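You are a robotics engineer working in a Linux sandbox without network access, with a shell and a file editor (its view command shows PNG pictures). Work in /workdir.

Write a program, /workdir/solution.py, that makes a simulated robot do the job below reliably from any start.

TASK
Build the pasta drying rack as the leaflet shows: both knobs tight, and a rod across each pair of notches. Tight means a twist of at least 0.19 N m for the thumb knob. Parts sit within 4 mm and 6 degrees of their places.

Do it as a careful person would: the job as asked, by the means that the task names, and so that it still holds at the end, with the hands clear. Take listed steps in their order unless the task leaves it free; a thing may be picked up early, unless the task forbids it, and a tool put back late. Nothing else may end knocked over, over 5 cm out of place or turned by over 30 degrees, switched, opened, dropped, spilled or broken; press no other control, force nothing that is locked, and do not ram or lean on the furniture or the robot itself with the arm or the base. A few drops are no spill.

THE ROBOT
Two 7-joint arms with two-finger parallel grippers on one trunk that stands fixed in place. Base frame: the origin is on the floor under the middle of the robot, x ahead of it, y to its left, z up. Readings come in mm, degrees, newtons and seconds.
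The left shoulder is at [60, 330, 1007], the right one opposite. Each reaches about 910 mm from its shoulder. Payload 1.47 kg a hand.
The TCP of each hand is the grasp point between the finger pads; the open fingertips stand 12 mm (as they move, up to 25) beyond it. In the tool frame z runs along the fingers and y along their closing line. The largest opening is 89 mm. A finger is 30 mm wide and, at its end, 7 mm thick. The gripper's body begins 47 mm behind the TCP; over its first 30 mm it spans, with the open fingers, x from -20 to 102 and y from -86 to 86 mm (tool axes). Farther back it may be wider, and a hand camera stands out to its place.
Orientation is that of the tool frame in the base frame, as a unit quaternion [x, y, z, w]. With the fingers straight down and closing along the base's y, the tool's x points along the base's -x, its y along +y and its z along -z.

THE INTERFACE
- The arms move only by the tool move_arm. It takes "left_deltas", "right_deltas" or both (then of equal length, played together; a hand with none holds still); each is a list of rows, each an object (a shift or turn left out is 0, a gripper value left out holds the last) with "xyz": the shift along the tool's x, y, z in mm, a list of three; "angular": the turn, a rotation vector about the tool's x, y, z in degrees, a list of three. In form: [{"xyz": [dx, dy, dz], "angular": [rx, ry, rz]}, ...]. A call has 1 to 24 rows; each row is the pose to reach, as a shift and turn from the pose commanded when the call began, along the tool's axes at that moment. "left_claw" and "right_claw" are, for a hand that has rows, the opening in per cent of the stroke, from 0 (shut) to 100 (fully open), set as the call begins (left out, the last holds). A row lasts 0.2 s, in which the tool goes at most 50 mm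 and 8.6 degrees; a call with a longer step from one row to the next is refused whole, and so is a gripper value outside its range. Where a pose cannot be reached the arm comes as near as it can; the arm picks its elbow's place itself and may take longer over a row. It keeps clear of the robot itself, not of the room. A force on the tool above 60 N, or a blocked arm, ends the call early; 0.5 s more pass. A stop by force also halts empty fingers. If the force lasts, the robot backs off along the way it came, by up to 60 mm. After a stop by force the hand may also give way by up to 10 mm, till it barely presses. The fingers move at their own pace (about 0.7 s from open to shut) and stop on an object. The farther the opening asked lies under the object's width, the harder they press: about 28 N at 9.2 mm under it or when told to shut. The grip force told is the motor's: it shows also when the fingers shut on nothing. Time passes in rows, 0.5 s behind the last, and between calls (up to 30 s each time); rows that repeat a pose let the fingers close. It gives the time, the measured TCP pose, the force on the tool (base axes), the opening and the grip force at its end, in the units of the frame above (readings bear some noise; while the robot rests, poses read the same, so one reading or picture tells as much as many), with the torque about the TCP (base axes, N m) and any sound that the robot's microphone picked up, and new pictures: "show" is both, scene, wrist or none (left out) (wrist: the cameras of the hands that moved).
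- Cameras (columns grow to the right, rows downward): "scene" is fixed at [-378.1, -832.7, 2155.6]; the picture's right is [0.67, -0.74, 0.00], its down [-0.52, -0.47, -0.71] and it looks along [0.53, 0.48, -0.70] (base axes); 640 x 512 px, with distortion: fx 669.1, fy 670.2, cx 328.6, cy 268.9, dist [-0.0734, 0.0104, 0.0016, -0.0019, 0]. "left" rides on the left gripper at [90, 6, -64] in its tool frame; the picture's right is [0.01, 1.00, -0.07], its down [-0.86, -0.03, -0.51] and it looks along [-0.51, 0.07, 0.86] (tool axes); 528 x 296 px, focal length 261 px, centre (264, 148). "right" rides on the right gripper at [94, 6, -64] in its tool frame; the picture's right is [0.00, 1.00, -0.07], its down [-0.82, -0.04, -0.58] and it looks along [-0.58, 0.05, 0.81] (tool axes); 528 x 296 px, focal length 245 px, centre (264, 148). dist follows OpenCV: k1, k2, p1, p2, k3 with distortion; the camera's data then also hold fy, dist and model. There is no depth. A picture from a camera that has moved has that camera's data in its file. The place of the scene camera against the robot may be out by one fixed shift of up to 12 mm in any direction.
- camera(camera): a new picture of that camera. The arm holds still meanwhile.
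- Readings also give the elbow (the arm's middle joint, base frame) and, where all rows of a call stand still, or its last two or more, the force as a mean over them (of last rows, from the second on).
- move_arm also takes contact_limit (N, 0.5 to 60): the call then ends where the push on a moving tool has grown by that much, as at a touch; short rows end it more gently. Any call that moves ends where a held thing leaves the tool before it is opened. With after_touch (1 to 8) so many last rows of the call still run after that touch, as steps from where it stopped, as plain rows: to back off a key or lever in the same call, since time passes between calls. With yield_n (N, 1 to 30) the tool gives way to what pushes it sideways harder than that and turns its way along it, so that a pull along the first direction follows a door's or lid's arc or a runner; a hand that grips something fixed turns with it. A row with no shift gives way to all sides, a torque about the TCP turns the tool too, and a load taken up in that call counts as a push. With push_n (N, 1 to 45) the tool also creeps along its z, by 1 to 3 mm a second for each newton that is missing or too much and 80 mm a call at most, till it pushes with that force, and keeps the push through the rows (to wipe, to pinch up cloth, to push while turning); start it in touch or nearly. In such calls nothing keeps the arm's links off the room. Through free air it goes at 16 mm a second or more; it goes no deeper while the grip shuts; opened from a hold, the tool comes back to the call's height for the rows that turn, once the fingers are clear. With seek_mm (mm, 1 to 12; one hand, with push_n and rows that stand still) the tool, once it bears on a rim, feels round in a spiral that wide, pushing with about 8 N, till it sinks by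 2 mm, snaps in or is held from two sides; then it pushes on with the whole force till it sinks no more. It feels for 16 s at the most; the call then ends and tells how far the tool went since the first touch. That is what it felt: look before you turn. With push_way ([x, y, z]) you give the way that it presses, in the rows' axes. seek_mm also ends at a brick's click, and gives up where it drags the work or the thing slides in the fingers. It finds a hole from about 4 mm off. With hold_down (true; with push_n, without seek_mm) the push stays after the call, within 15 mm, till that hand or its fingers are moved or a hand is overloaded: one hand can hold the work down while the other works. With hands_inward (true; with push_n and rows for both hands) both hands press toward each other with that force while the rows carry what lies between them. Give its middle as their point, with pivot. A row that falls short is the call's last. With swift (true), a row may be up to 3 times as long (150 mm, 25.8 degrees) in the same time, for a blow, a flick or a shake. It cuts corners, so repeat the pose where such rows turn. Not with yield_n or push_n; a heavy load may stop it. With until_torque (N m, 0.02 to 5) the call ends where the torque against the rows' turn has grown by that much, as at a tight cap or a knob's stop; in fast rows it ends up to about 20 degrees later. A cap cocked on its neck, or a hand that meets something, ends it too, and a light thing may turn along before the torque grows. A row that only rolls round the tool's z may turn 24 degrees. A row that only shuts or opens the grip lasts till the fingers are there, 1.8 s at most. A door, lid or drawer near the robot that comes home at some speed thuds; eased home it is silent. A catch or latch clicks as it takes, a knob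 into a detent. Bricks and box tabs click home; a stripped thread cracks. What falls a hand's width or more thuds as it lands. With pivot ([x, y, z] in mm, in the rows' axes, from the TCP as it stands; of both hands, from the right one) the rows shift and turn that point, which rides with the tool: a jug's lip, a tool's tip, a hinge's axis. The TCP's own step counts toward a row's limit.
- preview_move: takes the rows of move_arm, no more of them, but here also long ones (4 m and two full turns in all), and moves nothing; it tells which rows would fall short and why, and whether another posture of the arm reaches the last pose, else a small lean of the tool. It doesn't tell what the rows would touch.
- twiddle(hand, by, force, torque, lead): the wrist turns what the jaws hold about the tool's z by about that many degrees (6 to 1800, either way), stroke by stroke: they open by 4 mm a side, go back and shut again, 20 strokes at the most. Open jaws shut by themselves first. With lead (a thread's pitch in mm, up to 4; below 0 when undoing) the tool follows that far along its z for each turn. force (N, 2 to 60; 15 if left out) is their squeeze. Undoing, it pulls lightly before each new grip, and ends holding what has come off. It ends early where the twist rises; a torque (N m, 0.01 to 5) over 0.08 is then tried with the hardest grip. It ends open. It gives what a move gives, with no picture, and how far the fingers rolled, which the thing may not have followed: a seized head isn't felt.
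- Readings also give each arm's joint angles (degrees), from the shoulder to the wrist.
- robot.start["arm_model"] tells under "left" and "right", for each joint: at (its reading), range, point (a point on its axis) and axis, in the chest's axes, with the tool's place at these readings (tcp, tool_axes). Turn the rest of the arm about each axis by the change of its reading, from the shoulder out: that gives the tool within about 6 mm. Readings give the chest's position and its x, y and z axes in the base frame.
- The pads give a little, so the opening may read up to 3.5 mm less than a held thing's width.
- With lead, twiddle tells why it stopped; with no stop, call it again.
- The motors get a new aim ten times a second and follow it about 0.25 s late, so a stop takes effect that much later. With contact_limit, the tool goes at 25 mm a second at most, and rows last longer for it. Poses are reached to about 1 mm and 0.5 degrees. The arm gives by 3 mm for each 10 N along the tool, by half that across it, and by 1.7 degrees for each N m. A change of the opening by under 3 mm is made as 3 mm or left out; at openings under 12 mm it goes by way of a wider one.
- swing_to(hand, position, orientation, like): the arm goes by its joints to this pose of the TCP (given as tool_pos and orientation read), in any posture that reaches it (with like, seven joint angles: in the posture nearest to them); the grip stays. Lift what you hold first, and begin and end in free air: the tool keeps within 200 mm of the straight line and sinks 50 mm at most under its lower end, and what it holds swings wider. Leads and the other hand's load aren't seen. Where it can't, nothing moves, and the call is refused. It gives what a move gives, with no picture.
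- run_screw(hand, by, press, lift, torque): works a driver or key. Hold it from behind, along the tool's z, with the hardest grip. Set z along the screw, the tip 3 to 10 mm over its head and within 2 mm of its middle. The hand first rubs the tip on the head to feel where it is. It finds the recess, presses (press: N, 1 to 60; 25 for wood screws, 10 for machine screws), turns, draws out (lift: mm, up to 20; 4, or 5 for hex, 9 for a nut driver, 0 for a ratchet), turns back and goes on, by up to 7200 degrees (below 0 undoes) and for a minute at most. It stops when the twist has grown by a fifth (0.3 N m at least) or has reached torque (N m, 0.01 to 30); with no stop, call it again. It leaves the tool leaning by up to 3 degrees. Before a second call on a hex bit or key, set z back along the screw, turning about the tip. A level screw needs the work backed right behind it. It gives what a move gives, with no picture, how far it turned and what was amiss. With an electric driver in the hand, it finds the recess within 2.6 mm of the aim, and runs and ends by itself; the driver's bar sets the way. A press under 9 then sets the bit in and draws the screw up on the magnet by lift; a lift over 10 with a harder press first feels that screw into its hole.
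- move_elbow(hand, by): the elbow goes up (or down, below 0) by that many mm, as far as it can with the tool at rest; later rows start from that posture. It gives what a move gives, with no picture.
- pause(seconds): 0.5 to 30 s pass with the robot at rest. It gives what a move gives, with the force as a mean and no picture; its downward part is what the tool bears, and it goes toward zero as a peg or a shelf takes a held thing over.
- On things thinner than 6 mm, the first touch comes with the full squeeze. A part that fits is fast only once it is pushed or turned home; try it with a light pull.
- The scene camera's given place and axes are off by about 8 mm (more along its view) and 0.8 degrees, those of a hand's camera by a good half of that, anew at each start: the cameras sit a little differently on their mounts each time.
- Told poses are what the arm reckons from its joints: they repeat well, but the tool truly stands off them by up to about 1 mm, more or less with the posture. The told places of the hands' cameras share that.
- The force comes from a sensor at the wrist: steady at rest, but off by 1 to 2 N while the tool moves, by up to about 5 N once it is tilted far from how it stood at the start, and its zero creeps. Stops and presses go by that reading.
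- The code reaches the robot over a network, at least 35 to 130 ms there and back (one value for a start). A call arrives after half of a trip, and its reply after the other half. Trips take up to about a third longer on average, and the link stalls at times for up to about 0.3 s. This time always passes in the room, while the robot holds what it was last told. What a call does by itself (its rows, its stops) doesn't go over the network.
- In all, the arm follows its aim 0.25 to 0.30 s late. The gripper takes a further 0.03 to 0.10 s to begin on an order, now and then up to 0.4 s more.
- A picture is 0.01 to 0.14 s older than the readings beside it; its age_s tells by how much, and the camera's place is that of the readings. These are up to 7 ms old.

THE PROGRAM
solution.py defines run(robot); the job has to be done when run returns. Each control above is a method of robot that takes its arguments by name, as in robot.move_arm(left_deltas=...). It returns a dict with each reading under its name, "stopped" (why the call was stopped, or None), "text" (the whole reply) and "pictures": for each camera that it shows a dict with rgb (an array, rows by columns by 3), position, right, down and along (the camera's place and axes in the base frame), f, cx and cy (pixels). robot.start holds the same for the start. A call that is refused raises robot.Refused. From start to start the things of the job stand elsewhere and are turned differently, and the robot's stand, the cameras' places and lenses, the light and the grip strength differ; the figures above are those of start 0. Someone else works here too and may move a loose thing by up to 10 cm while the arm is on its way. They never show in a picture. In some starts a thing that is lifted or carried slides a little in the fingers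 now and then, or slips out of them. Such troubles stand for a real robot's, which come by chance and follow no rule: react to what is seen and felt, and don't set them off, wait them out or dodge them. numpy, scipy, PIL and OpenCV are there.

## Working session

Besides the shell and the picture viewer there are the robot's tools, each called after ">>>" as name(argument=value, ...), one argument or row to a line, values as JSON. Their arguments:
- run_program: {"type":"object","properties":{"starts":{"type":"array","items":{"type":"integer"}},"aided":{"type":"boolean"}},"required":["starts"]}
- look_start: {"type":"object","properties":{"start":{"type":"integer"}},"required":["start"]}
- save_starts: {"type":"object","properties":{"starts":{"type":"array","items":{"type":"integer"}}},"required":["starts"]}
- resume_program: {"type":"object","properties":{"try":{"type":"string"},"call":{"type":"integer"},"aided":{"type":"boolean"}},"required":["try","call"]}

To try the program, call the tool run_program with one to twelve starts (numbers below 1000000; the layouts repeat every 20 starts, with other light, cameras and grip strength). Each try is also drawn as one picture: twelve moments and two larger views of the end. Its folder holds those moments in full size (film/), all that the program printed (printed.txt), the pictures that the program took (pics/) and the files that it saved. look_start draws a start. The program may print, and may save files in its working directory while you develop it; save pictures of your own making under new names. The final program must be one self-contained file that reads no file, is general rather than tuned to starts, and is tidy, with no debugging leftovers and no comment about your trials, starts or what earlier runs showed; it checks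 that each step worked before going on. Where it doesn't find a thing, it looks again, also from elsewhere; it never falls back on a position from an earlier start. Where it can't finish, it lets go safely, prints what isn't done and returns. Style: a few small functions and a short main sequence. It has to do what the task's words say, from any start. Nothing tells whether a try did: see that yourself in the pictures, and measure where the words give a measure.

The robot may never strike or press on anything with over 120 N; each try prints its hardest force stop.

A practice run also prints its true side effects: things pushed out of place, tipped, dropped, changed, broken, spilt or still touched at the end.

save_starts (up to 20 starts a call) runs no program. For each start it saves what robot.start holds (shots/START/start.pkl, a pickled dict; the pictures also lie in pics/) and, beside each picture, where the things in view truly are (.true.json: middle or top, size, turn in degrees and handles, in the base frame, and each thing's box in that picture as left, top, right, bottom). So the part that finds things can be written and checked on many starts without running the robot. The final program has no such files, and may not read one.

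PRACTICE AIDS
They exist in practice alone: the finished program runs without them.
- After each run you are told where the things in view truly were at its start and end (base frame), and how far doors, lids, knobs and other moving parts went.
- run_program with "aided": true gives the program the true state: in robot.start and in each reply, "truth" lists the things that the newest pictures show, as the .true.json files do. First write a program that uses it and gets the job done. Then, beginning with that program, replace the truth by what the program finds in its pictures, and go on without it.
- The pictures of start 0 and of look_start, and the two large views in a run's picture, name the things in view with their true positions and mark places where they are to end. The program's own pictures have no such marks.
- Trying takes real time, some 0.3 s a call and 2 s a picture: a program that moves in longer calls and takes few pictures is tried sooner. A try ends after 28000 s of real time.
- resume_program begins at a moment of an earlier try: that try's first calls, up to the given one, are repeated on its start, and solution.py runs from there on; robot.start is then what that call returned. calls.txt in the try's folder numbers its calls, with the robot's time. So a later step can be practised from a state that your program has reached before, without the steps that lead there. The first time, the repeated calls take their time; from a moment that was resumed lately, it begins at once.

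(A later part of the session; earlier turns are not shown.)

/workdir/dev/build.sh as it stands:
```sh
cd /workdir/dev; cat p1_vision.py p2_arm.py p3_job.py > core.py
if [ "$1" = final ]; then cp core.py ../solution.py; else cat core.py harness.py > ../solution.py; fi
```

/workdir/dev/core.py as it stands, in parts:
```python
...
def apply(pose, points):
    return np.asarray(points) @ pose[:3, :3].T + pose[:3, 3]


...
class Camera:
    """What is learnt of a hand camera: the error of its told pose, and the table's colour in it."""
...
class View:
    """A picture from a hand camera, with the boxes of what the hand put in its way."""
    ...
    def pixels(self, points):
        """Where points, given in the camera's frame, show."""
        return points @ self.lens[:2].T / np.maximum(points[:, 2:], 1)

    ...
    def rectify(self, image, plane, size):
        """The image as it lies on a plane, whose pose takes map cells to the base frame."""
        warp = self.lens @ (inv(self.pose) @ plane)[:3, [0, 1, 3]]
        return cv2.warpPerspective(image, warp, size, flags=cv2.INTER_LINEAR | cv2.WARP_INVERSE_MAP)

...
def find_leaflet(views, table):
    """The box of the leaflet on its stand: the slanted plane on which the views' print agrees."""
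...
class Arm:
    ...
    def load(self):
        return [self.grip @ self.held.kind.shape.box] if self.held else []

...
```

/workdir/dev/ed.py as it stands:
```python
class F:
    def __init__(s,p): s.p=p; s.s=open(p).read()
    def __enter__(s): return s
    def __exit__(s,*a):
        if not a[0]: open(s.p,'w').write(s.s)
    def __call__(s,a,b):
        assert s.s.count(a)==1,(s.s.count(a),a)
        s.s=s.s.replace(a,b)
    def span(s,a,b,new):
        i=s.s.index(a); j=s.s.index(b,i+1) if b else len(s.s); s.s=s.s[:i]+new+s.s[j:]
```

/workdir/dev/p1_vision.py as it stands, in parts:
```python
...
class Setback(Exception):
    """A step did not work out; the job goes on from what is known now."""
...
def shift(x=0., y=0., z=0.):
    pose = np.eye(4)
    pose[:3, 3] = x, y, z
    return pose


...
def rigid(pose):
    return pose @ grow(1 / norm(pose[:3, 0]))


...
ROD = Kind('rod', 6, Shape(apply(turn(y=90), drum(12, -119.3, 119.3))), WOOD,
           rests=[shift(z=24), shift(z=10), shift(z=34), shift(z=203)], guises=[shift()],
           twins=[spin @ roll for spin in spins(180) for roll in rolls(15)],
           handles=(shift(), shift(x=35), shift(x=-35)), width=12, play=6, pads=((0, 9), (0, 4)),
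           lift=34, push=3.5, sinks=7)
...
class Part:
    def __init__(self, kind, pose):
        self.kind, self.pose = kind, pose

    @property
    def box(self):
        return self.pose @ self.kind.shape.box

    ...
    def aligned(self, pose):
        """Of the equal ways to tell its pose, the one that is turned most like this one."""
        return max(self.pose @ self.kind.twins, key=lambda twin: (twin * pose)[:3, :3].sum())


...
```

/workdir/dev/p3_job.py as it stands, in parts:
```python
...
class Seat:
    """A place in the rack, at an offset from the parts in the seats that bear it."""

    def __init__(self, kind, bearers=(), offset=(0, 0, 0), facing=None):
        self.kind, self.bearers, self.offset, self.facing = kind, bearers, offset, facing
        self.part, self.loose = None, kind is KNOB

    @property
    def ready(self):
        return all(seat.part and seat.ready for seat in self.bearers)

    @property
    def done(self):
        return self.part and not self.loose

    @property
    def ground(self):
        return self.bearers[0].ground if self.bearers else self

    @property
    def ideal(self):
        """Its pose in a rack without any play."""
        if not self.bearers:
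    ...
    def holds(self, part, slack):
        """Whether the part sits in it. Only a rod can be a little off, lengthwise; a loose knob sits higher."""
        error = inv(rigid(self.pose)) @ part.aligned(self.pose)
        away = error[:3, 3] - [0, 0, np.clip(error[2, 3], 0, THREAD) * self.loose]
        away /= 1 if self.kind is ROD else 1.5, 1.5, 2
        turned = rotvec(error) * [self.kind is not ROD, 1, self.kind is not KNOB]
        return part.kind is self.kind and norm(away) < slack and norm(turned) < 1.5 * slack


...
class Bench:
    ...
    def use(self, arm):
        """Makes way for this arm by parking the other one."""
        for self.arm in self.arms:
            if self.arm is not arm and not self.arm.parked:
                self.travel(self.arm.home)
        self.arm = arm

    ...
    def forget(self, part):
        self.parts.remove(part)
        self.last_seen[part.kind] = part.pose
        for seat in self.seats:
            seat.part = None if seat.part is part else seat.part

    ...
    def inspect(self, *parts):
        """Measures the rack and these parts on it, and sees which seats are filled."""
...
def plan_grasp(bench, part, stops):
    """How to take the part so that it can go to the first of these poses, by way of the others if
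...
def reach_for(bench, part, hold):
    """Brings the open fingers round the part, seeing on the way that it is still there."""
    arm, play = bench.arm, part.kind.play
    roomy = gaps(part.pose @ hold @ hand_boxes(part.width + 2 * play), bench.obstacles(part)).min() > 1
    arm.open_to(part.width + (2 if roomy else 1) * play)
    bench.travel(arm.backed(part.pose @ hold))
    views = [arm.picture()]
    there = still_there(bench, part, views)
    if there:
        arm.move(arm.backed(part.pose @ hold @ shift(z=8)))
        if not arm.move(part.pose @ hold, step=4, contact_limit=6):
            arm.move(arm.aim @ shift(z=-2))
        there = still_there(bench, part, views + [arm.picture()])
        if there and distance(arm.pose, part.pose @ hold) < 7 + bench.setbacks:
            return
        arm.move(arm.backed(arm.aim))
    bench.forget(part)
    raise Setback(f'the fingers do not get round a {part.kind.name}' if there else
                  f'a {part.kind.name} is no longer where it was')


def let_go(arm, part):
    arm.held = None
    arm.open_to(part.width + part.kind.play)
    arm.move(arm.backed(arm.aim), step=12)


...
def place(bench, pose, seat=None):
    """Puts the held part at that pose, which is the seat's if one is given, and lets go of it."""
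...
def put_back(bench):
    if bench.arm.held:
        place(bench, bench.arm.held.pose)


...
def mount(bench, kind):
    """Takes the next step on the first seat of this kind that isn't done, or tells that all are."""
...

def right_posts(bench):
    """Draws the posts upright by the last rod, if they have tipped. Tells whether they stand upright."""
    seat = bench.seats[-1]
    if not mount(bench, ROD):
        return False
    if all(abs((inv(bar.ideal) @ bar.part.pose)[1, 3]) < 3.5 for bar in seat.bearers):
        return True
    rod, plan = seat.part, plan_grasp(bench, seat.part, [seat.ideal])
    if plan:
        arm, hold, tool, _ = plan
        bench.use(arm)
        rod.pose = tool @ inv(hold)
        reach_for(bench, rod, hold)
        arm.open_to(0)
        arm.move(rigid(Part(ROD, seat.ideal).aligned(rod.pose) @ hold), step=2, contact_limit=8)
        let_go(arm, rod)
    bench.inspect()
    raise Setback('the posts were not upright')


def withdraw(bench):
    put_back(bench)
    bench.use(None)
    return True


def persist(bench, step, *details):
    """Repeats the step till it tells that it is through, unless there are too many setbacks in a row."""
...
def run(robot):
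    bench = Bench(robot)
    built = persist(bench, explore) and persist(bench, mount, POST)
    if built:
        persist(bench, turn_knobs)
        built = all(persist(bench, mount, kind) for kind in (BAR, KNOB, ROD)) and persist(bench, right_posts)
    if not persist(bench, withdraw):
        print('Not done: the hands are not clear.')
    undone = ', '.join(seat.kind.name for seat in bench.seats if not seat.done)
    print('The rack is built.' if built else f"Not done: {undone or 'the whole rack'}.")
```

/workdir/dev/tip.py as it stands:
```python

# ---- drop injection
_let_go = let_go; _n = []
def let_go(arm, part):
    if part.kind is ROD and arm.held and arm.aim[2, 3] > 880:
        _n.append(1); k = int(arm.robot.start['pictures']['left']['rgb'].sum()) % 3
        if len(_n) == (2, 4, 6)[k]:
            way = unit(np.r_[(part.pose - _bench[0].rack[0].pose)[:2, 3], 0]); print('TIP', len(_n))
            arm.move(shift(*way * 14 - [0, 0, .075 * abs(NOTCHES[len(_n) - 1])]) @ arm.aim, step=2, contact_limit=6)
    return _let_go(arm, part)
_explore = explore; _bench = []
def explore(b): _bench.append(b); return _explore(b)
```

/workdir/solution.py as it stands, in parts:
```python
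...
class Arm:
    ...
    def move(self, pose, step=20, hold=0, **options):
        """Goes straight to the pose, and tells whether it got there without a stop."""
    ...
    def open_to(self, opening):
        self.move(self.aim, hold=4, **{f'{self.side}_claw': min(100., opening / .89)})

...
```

```bash
cd /workdir/dev && python3 - <<'E'
from ed import F
with F('p3_job.py') as r:
    r('''Only a rod can be a little off, lengthwise; a loose knob sits higher."""''','''A rod may be off lengthwise, and a loose knob sits higher."""''')
    r("away /= 1 if self.kind is ROD else 1.5, 1.5, 2","away /= 5 if self.kind is ROD else 1.5, 1.5, 2")
    r.span("def right_posts(bench):","def withdraw(bench):",'''def true_up(bench):
    """Draws the rod that is most off to its place, and tipped posts along with it. Tells whether none is off."""
    if not mount(bench, ROD):
        return False
    seat = max((seat for seat in bench.seats if seat.kind is ROD), key=lambda seat: seat.error)
    if seat.error < 3.2:
        return True
    rod, plan = seat.part, plan_grasp(bench, seat.part, [seat.part.pose])
    if plan:
        arm, hold, tool, _ = plan
        bench.use(arm)
        rod.pose = tool @ inv(hold)
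        reach_for(bench, rod, hold)
        arm.open_to(0)
        arm.move(shift(z=1) @ rigid(Part(ROD, seat.ideal).aligned(rod.pose) @ hold), step=2, contact_limit=8)
        let_go(arm, rod)
        for other in bench.seats:
            other.part.pose = other.ideal
    bench.inspect()
    raise Setback('a rod was off its place')


''')
    r('''    @property
    def pose(self):
        """Where its part belongs.''','''    @property
    def error(self):
        """How far its part is from there, seen from above."""
        return norm((self.part.pose - self.ideal)[:2, 3])

    @property
    def pose(self):
        """Where its part belongs.''')
    r("persist(bench, right_posts)","persist(bench, true_up)")
    r("        place(bench, bench.arm.held.pose)","        place(bench, bench.arm.held.origin)")
    r('''    bench.forget(part)
    if not (arm.gripping and''','''    bench.forget(part)
    if part.box[2, 3] < bench.table[2, 3] + 150:
        part.origin = part.pose
    if not (arm.gripping and''')
with F('p1_vision.py') as r:
    r('''        self.kind, self.pose = kind, pose

    @property
    def box''','''        self.kind, self.pose = kind, pose
        self.origin = pose  # where it can be put back

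    @property
    def box''')
E
sh build.sh; cat tip.py >> ../solution.py
```

```text
(no output)
```

>>> run_program(
  starts=[220,221,222,223],
  aided=true,
)

```text
start 220: the program ran to its end; ended at 1260 s after 533 calls; force stops 0; side effects: none; picture: runs/026_start220/film.png
truly, at the start (base frame, mm): green marble base middle [663.0, -67.0, 750.0], turned -91.0 degrees; rack post middle [679.0, 317.0, 847.0], turned -89.0 degrees; notched crossbar middle [497.0, 232.0, 755.0], turned -86.0 degrees; rack post middle [688.0, 195.0, 847.0], turned -86.0 degrees; notched crossbar middle [556.0, 236.0, 755.0], turned -86.0 degrees; drying rod middle [556.0, -364.0, 760.0], turned -177.0 degrees; drying rod middle [595.0, -362.0, 760.0], turned -177.0 degrees; drying rod middle [635.0, -360.0, 760.0], turned -177.0 degrees; drying rod middle [675.0, -358.0, 760.0], turned -177.0 degrees; drying rod middle [713.0, -357.0, 760.0], turned 3.0 degrees; drying rod middle [753.0, -355.0, 760.0], turned 3.0 degrees; thumb knob middle [711.0, 348.0, 754.0], turned 105.0 degrees; thumb knob middle [643.0, 353.0, 754.0], turned 165.0 degrees; blue drying mat middle [598.0, 240.0, 748.0], turned -86.0 degrees
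truly, at the end (base frame, mm): green marble base middle [664.0, -67.0, 750.0], turned -92.0 degrees; rack post middle [666.0, 25.0, 849.0], turned -92.0 degrees; notched crossbar middle [666.0, 25.0, 929.0], turned -3.0 degrees; rack post middle [661.0, -158.0, 849.0], turned -2.0 degrees; notched crossbar middle [661.0, -158.0, 929.0], turned 178.0 degrees; drying rod middle [562.0, -62.0, 934.0], turned -2.0 degrees; drying rod middle [595.0, -64.0, 934.0], turned -1.0 degrees; drying rod middle [627.0, -65.0, 934.0], turned -1.0 degrees; drying rod middle [700.0, -66.0, 934.0], turned -1.0 degrees; drying rod middle [732.0, -68.0, 934.0], turned -2.0 degrees; drying rod middle [765.0, -69.0, 934.0], turned -2.0 degrees; thumb knob middle [666.0, 25.0, 951.0], turned -101.0 degrees; thumb knob middle [661.0, -158.0, 951.0], turned 50.0 degrees
TIP 2
Setback: a rod was off its place.
The rack is built.

start 221: the program ran to its end; ended at 1199 s after 520 calls; force stops 0; side effects: none; picture: runs/026_start221/film.png
truly, at the start (base frame, mm): green marble base middle [574.0, 107.0, 762.0], turned -33.0 degrees; rack post middle [680.0, 495.0, 864.0], turned 84.0 degrees; notched crossbar middle [479.0, 431.0, 767.0], turned -93.0 degrees; rack post middle [673.0, 367.0, 864.0], turned -93.0 degrees; notched crossbar middle [540.0, 427.0, 767.0], turned -93.0 degrees; drying rod middle [467.0, -222.0, 771.0], turned 165.0 degrees; drying rod middle [505.0, -233.0, 771.0], turned 165.0 degrees; drying rod middle [542.0, -243.0, 771.0], turned -15.0 degrees; drying rod middle [581.0, -253.0, 771.0], turned -15.0 degrees; drying rod middle [620.0, -264.0, 771.0], turned -15.0 degrees; drying rod middle [658.0, -275.0, 771.0], turned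 -15.0 degrees; thumb knob middle [660.0, 297.0, 766.0], turned -71.0 degrees; thumb knob middle [612.0, 319.0, 766.0], turned 30.0 degrees; purple drying mat middle [562.0, -248.0, 758.0], turned -105.0 degrees; blue drying mat middle [585.0, 425.0, 760.0], turned -93.0 degrees
truly, at the end (base frame, mm): green marble base middle [574.0, 107.0, 762.0], turned -33.0 degrees; rack post middle [493.0, 159.0, 866.0], turned 57.0 degrees; notched crossbar middle [493.0, 159.0, 951.0], turned -124.0 degrees; rack post middle [654.0, 53.0, 866.0], turned -123.0 degrees; notched crossbar middle [653.0, 53.0, 951.0], turned -124.0 degrees; drying rod middle [552.0, 75.0, 956.0], turned 57.0 degrees; drying rod middle [632.0, 194.0, 956.0], turned 57.0 degrees; drying rod middle [533.0, 46.0, 956.0], turned -123.0 degrees; drying rod middle [613.0, 166.0, 956.0], turned 57.0 degrees; drying rod middle [513.0, 18.0, 956.0], turned -123.0 degrees; drying rod middle [594.0, 139.0, 956.0], turned 57.0 degrees; thumb knob middle [654.0, 53.0, 973.0], turned 162.0 degrees; thumb knob middle [493.0, 159.0, 973.0], turned -14.0 degrees
TIP 6
Setback: a rod was off its place.
The rack is built.

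start 222: the program ran to its end; ended at 1460 s after 629 calls; force stops 0; side effects: none; picture: runs/026_start222/film.png
truly, at the start (base frame, mm): green marble base middle [443.0, 119.0, 762.0], turned -100.0 degrees; rack post middle [453.0, 534.0, 862.0], turned 93.0 degrees; notched crossbar middle [263.0, 450.0, 767.0], turned -87.0 degrees; rack post middle [460.0, 408.0, 862.0], turned -87.0 degrees; notched crossbar middle [324.0, 454.0, 767.0], turned -87.0 degrees; drying rod middle [393.0, -296.0, 773.0], turned 36.0 degrees; drying rod middle [423.0, -275.0, 773.0], turned 36.0 degrees; drying rod middle [453.0, -253.0, 773.0], turned 36.0 degrees; drying rod middle [483.0, -232.0, 773.0], turned 36.0 degrees; drying rod middle [514.0, -210.0, 773.0], turned -144.0 degrees; drying rod middle [544.0, -189.0, 773.0], turned -144.0 degrees; thumb knob middle [399.0, 342.0, 766.0], turned -126.0 degrees; thumb knob middle [544.0, 561.0, 757.0], turned -51.0 degrees; purple drying mat middle [469.0, -243.0, 759.0], turned -54.0 degrees; pasta rack leaflet middle [681.0, 266.0, 875.0], turned -90.0 degrees; blue drying mat middle [368.0, 456.0, 760.0], turned -87.0 degrees
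truly, at the end (base frame, mm): green marble base middle [443.0, 119.0, 762.0], turned -100.0 degrees; rack post middle [459.0, 212.0, 864.0], turned 80.0 degrees; notched crossbar middle [459.0, 212.0, 947.0], turned 171.0 degrees; rack post middle [426.0, 26.0, 864.0], turned -100.0 degrees; notched crossbar middle [426.0, 26.0, 947.0], turned 170.0 degrees; drying rod middle [479.0, 111.0, 953.0], turned -10.0 degrees; drying rod middle [340.0, 136.0, 953.0], turned 170.0 degrees; drying rod middle [513.0, 106.0, 953.0], turned 170.0 degrees; drying rod middle [373.0, 132.0, 953.0], turned 170.0 degrees; drying rod middle [546.0, 102.0, 953.0], turned -10.0 degrees; drying rod middle [406.0, 126.0, 953.0], turned 170.0 degrees; thumb knob middle [426.0, 26.0, 969.0], turned -138.0 degrees; thumb knob middle [459.0, 212.0, 969.0], turned -96.0 degrees; blue drying mat middle [368.0, 456.0, 760.0], turned -87.0 degrees
Setback: a knob is no longer where it was.
TIP 4
Setback: a rod was off its place.
The rack is built.

start 223: the program ran to its end; ended at 1289 s after 571 calls; force stops 0; side effects: none; picture: runs/026_start223/film.png
truly, at the start (base frame, mm): green marble base middle [459.0, 46.0, 758.0], turned -134.0 degrees; rack post middle [520.0, 428.0, 852.0], turned 86.0 degrees; notched crossbar middle [330.0, 386.0, 763.0], turned -98.0 degrees; rack post middle [503.0, 311.0, 852.0], turned -98.0 degrees; notched crossbar middle [387.0, 378.0, 763.0], turned -98.0 degrees; drying rod middle [330.0, -283.0, 770.0], turned 175.0 degrees; drying rod middle [370.0, -287.0, 770.0], turned 175.0 degrees; drying rod middle [410.0, -291.0, 770.0], turned 175.0 degrees; drying rod middle [450.0, -294.0, 770.0], turned 175.0 degrees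; drying rod middle [488.0, -298.0, 770.0], turned -5.0 degrees; drying rod middle [528.0, -302.0, 770.0], turned -5.0 degrees; thumb knob middle [473.0, 273.0, 762.0], turned -34.0 degrees; thumb knob middle [417.0, 258.0, 762.0], turned 15.0 degrees; purple drying mat middle [429.0, -292.0, 756.0], turned -95.0 degrees; blue drying mat middle [428.0, 372.0, 757.0], turned -98.0 degrees; pasta rack leaflet middle [725.0, 92.0, 885.0], turned -94.0 degrees
truly, at the end (base frame, mm): green marble base middle [459.0, 46.0, 758.0], turned -134.0 degrees; rack post middle [520.0, 111.0, 854.0], turned 46.0 degrees; notched crossbar middle [520.0, 111.0, 932.0], turned 135.0 degrees; rack post middle [398.0, -18.0, 854.0], turned -134.0 degrees; notched crossbar middle [398.0, -18.0, 932.0], turned 136.0 degrees; drying rod middle [389.0, 114.0, 937.0], turned -43.0 degrees; drying rod middle [411.0, 93.0, 937.0], turned -44.0 degrees; drying rod middle [435.0, 72.0, 937.0], turned 137.0 degrees; drying rod middle [508.0, 1.0, 937.0], turned -43.0 degrees; drying rod middle [486.0, 23.0, 937.0], turned 136.0 degrees; drying rod middle [529.0, -23.0, 937.0], turned -43.0 degrees; thumb knob middle [520.0, 111.0, 953.0], turned 139.0 degrees; thumb knob middle [398.0, -18.0, 953.0], turned 121.0 degrees; blue drying mat middle [428.0, 372.0, 757.0], turned -98.0 degrees; purple drying mat middle [429.0, -292.0, 756.0], turned -95.0 degrees
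Setback: a crossbar did not come up.
TIP 2
Setback: a rod was off its place.
The rack is built.
```

```bash
cd /workdir/dev && python3 chk.py 026; cat chk.py; cat harness.py; cat build.sh; ls ../runs/026_start223
```

```text
026_start220 base moved 1mm -1d | post 1.0mm 0d |sbar 1.4mm 1d |knob 1.0mm 0d | rod 2.4mm 1d
026_start221 base moved 0mm 0d | post 1.5mm 0d |sbar 2.0mm 1d |knob 1.5mm 0d | rod 2.6mm 0d
026_start222 base moved 0mm 0d | post 0.7mm 0d |sbar 1.0mm 1d |knob 1.1mm 0d | rod 1.9mm 0d
026_start223 base moved 0mm 0d | post 1.0mm 0d |sbar 1.0mm 1d |knob 1.1mm 0d | rod 2.2mm 1d
"""chk.py PREFIX: end state of aided runs against the truth, in the base's frame"""
import sys,pickle,glob,numpy as np
for p in sorted(glob.glob(f'../runs/{sys.argv[1]}*')):
    s,log=pickle.load(open(p+'/log.pkl','rb')); T=[r['truth'] for n,k,r,_ in log if n=='camera' and r.get('truth')]
    if not T: continue
    b0=[t for x in T for t in x if 'base' in t['name']][0]
    L={(t['name'],tuple(np.round(np.array(t['centre'])/8))):t for x in T[-2:] for t in x}.values()
    g=lambda n:[t for t in L if n in t['name']]; b=g('marble base')[0]; sc=b['size'][0]/240
    ps=g('rack post'); d=np.subtract(ps[0]['centre'],max(ps,key=lambda t:np.linalg.norm(np.subtract(t['centre'],ps[0]['centre'])))['centre']); a=np.arctan2(d[1],d[0]); a+=np.radians((b['yaw']-np.degrees(a)+90)%180-90)/2
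    R=np.array([[np.cos(a),np.sin(a),0],[-np.sin(a),np.cos(a),0],[0,0,1]]); o=[]
    for n,goals,mod in (('rack post',[(x,0,97.5) for x in(90,-90)],90),('crossbar',[(x,0,177) for x in(90,-90)],90),('thumb knob',[(x,0,198) for x in(90,-90)],0),('drying rod',[(0,y,182) for y in(36,68,100,-36,-68,-100)],90)):
        E=[];A=[]
        for goal in goals:
            t=min(g(n),key=lambda t:np.linalg.norm(R@np.subtract(t['centre'],b['centre'])-np.multiply(goal,sc)),default=None)
            if t: E.append(np.linalg.norm(R@np.subtract(t['centre'],b['centre'])-np.multiply(goal,sc))); A.append(abs((t['yaw']-np.degrees(a)+45)%90-45) if mod else t['tilt'])
        o.append(f"{n[-4:]} {max(E,default=99):.1f}mm {max(A,default=99):.0f}d")
    print(p[8:],'base moved %.0fmm %.0fd |'%(np.linalg.norm(np.subtract(b['centre'],b0['centre'])),b['yaw']-b0['yaw']),' |'.join(o))


# ---- dev harness
import pickle as _pk, time as _tm, traceback as _tb
np.set_printoptions(precision=1, suppress=True, linewidth=200)
class _Rec:
    def __init__(s, r):
        s.r, s.start, s.Refused, s.log = r, r.start, r.Refused, []
    def __getattr__(s, name):
        def call(**kw):
            try: rep = getattr(s.r, name)(**kw)
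            except s.Refused as e:
                s.log.append((name, kw, str(e), '')); raise
            s.log.append((name, kw, rep, ''))
            return rep
        return call
_run = run
def run(robot):
    rec = _Rec(robot); t0 = _tm.process_time()
    try: _run(rec)
    except Exception: print(_tb.format_exc()[-500:])
    finally: _pk.dump((robot.start, rec.log), open('log.pkl', 'wb'))
cd /workdir/dev; cat p1_vision.py p2_arm.py p3_job.py > core.py
if [ "$1" = final ]; then cp core.py ../solution.py; else cat core.py harness.py > ../solution.py; fi
calls.txt
film
film.png
log.pkl
pics
printed.txt
solution.py
```

```bash
cd /workdir/dev && cat > leaf.py <<'E'
import pickle,glob,numpy as np,cv2
from core import *
out=[]
for p in ['026_start220','026_start221','026_start222','026_start223','024_start212','024_start217']:
    s,log=pickle.load(open('../runs/'+p+'/log.pkl','rb')); cam=Camera()
    z=[t for n,k,r,_ in log if n=='camera' for t in r['truth'] if 'base' in t['name']][0]['centre'][2]-14
    vs=[View(r['pictures']['left'],cam,[]) for n,k,r,_ in log if n=='camera' and 'left' in r['pictures']]
    b=find_leaflet(vs[:11],shift(z=z)); foot=b@inv(box(500,(-20,330),(-150,3)))
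    c=apply(foot,[0,140,0])
    def sc(v):
        px=v.pixels(apply(inv(v.pose)@foot,[[x,y,0] for x in(-170,0,170) for y in(20,140,260)]))
        return ((px>0)&(px<v.size)).all(1).sum()-((abs(px[:,0]-264)<90)&(px[:,1]>190)).sum()-norm(v.pose[:3,3]-c)/1000
    v=max(vs,key=sc)
    im=v.rectify(v.image,foot@shift(-220,310)@np.diag([1,-1,1,1.]),(440,320))
    out.append(np.clip(im*255/np.percentile(im,98),0,255))
cv2.imwrite('a.png',np.vstack([np.hstack(out[:3]),np.hstack(out[3:])])[...,::-1])
E
python3 leaf.py
```

```text
[ WARN:0@12.628] global loadsave.cpp:1063 imwrite_ Unsupported depth image for selected encoder is fallbacked to CV_8U.
```

View /workdir/dev/a.png

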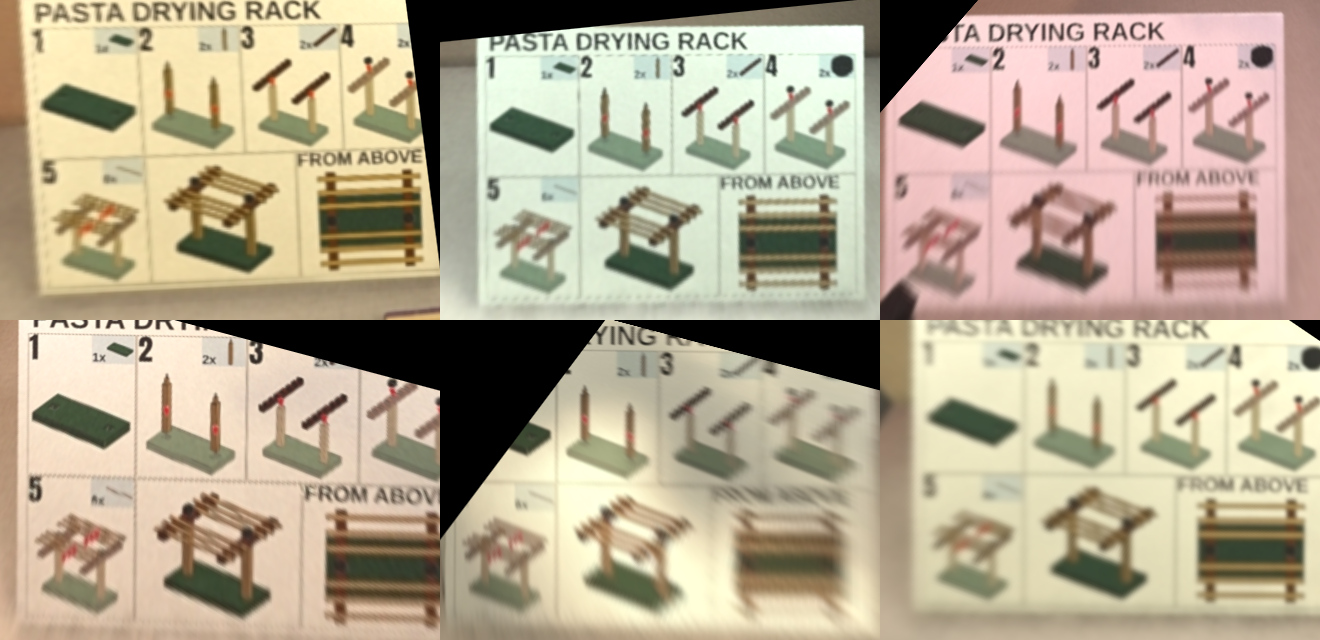

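```bash
cd /workdir/dev && sh build.sh && df -h /workdir | tail -1
```

```text
/dev/vda        252G   12G   70G  15% /
```

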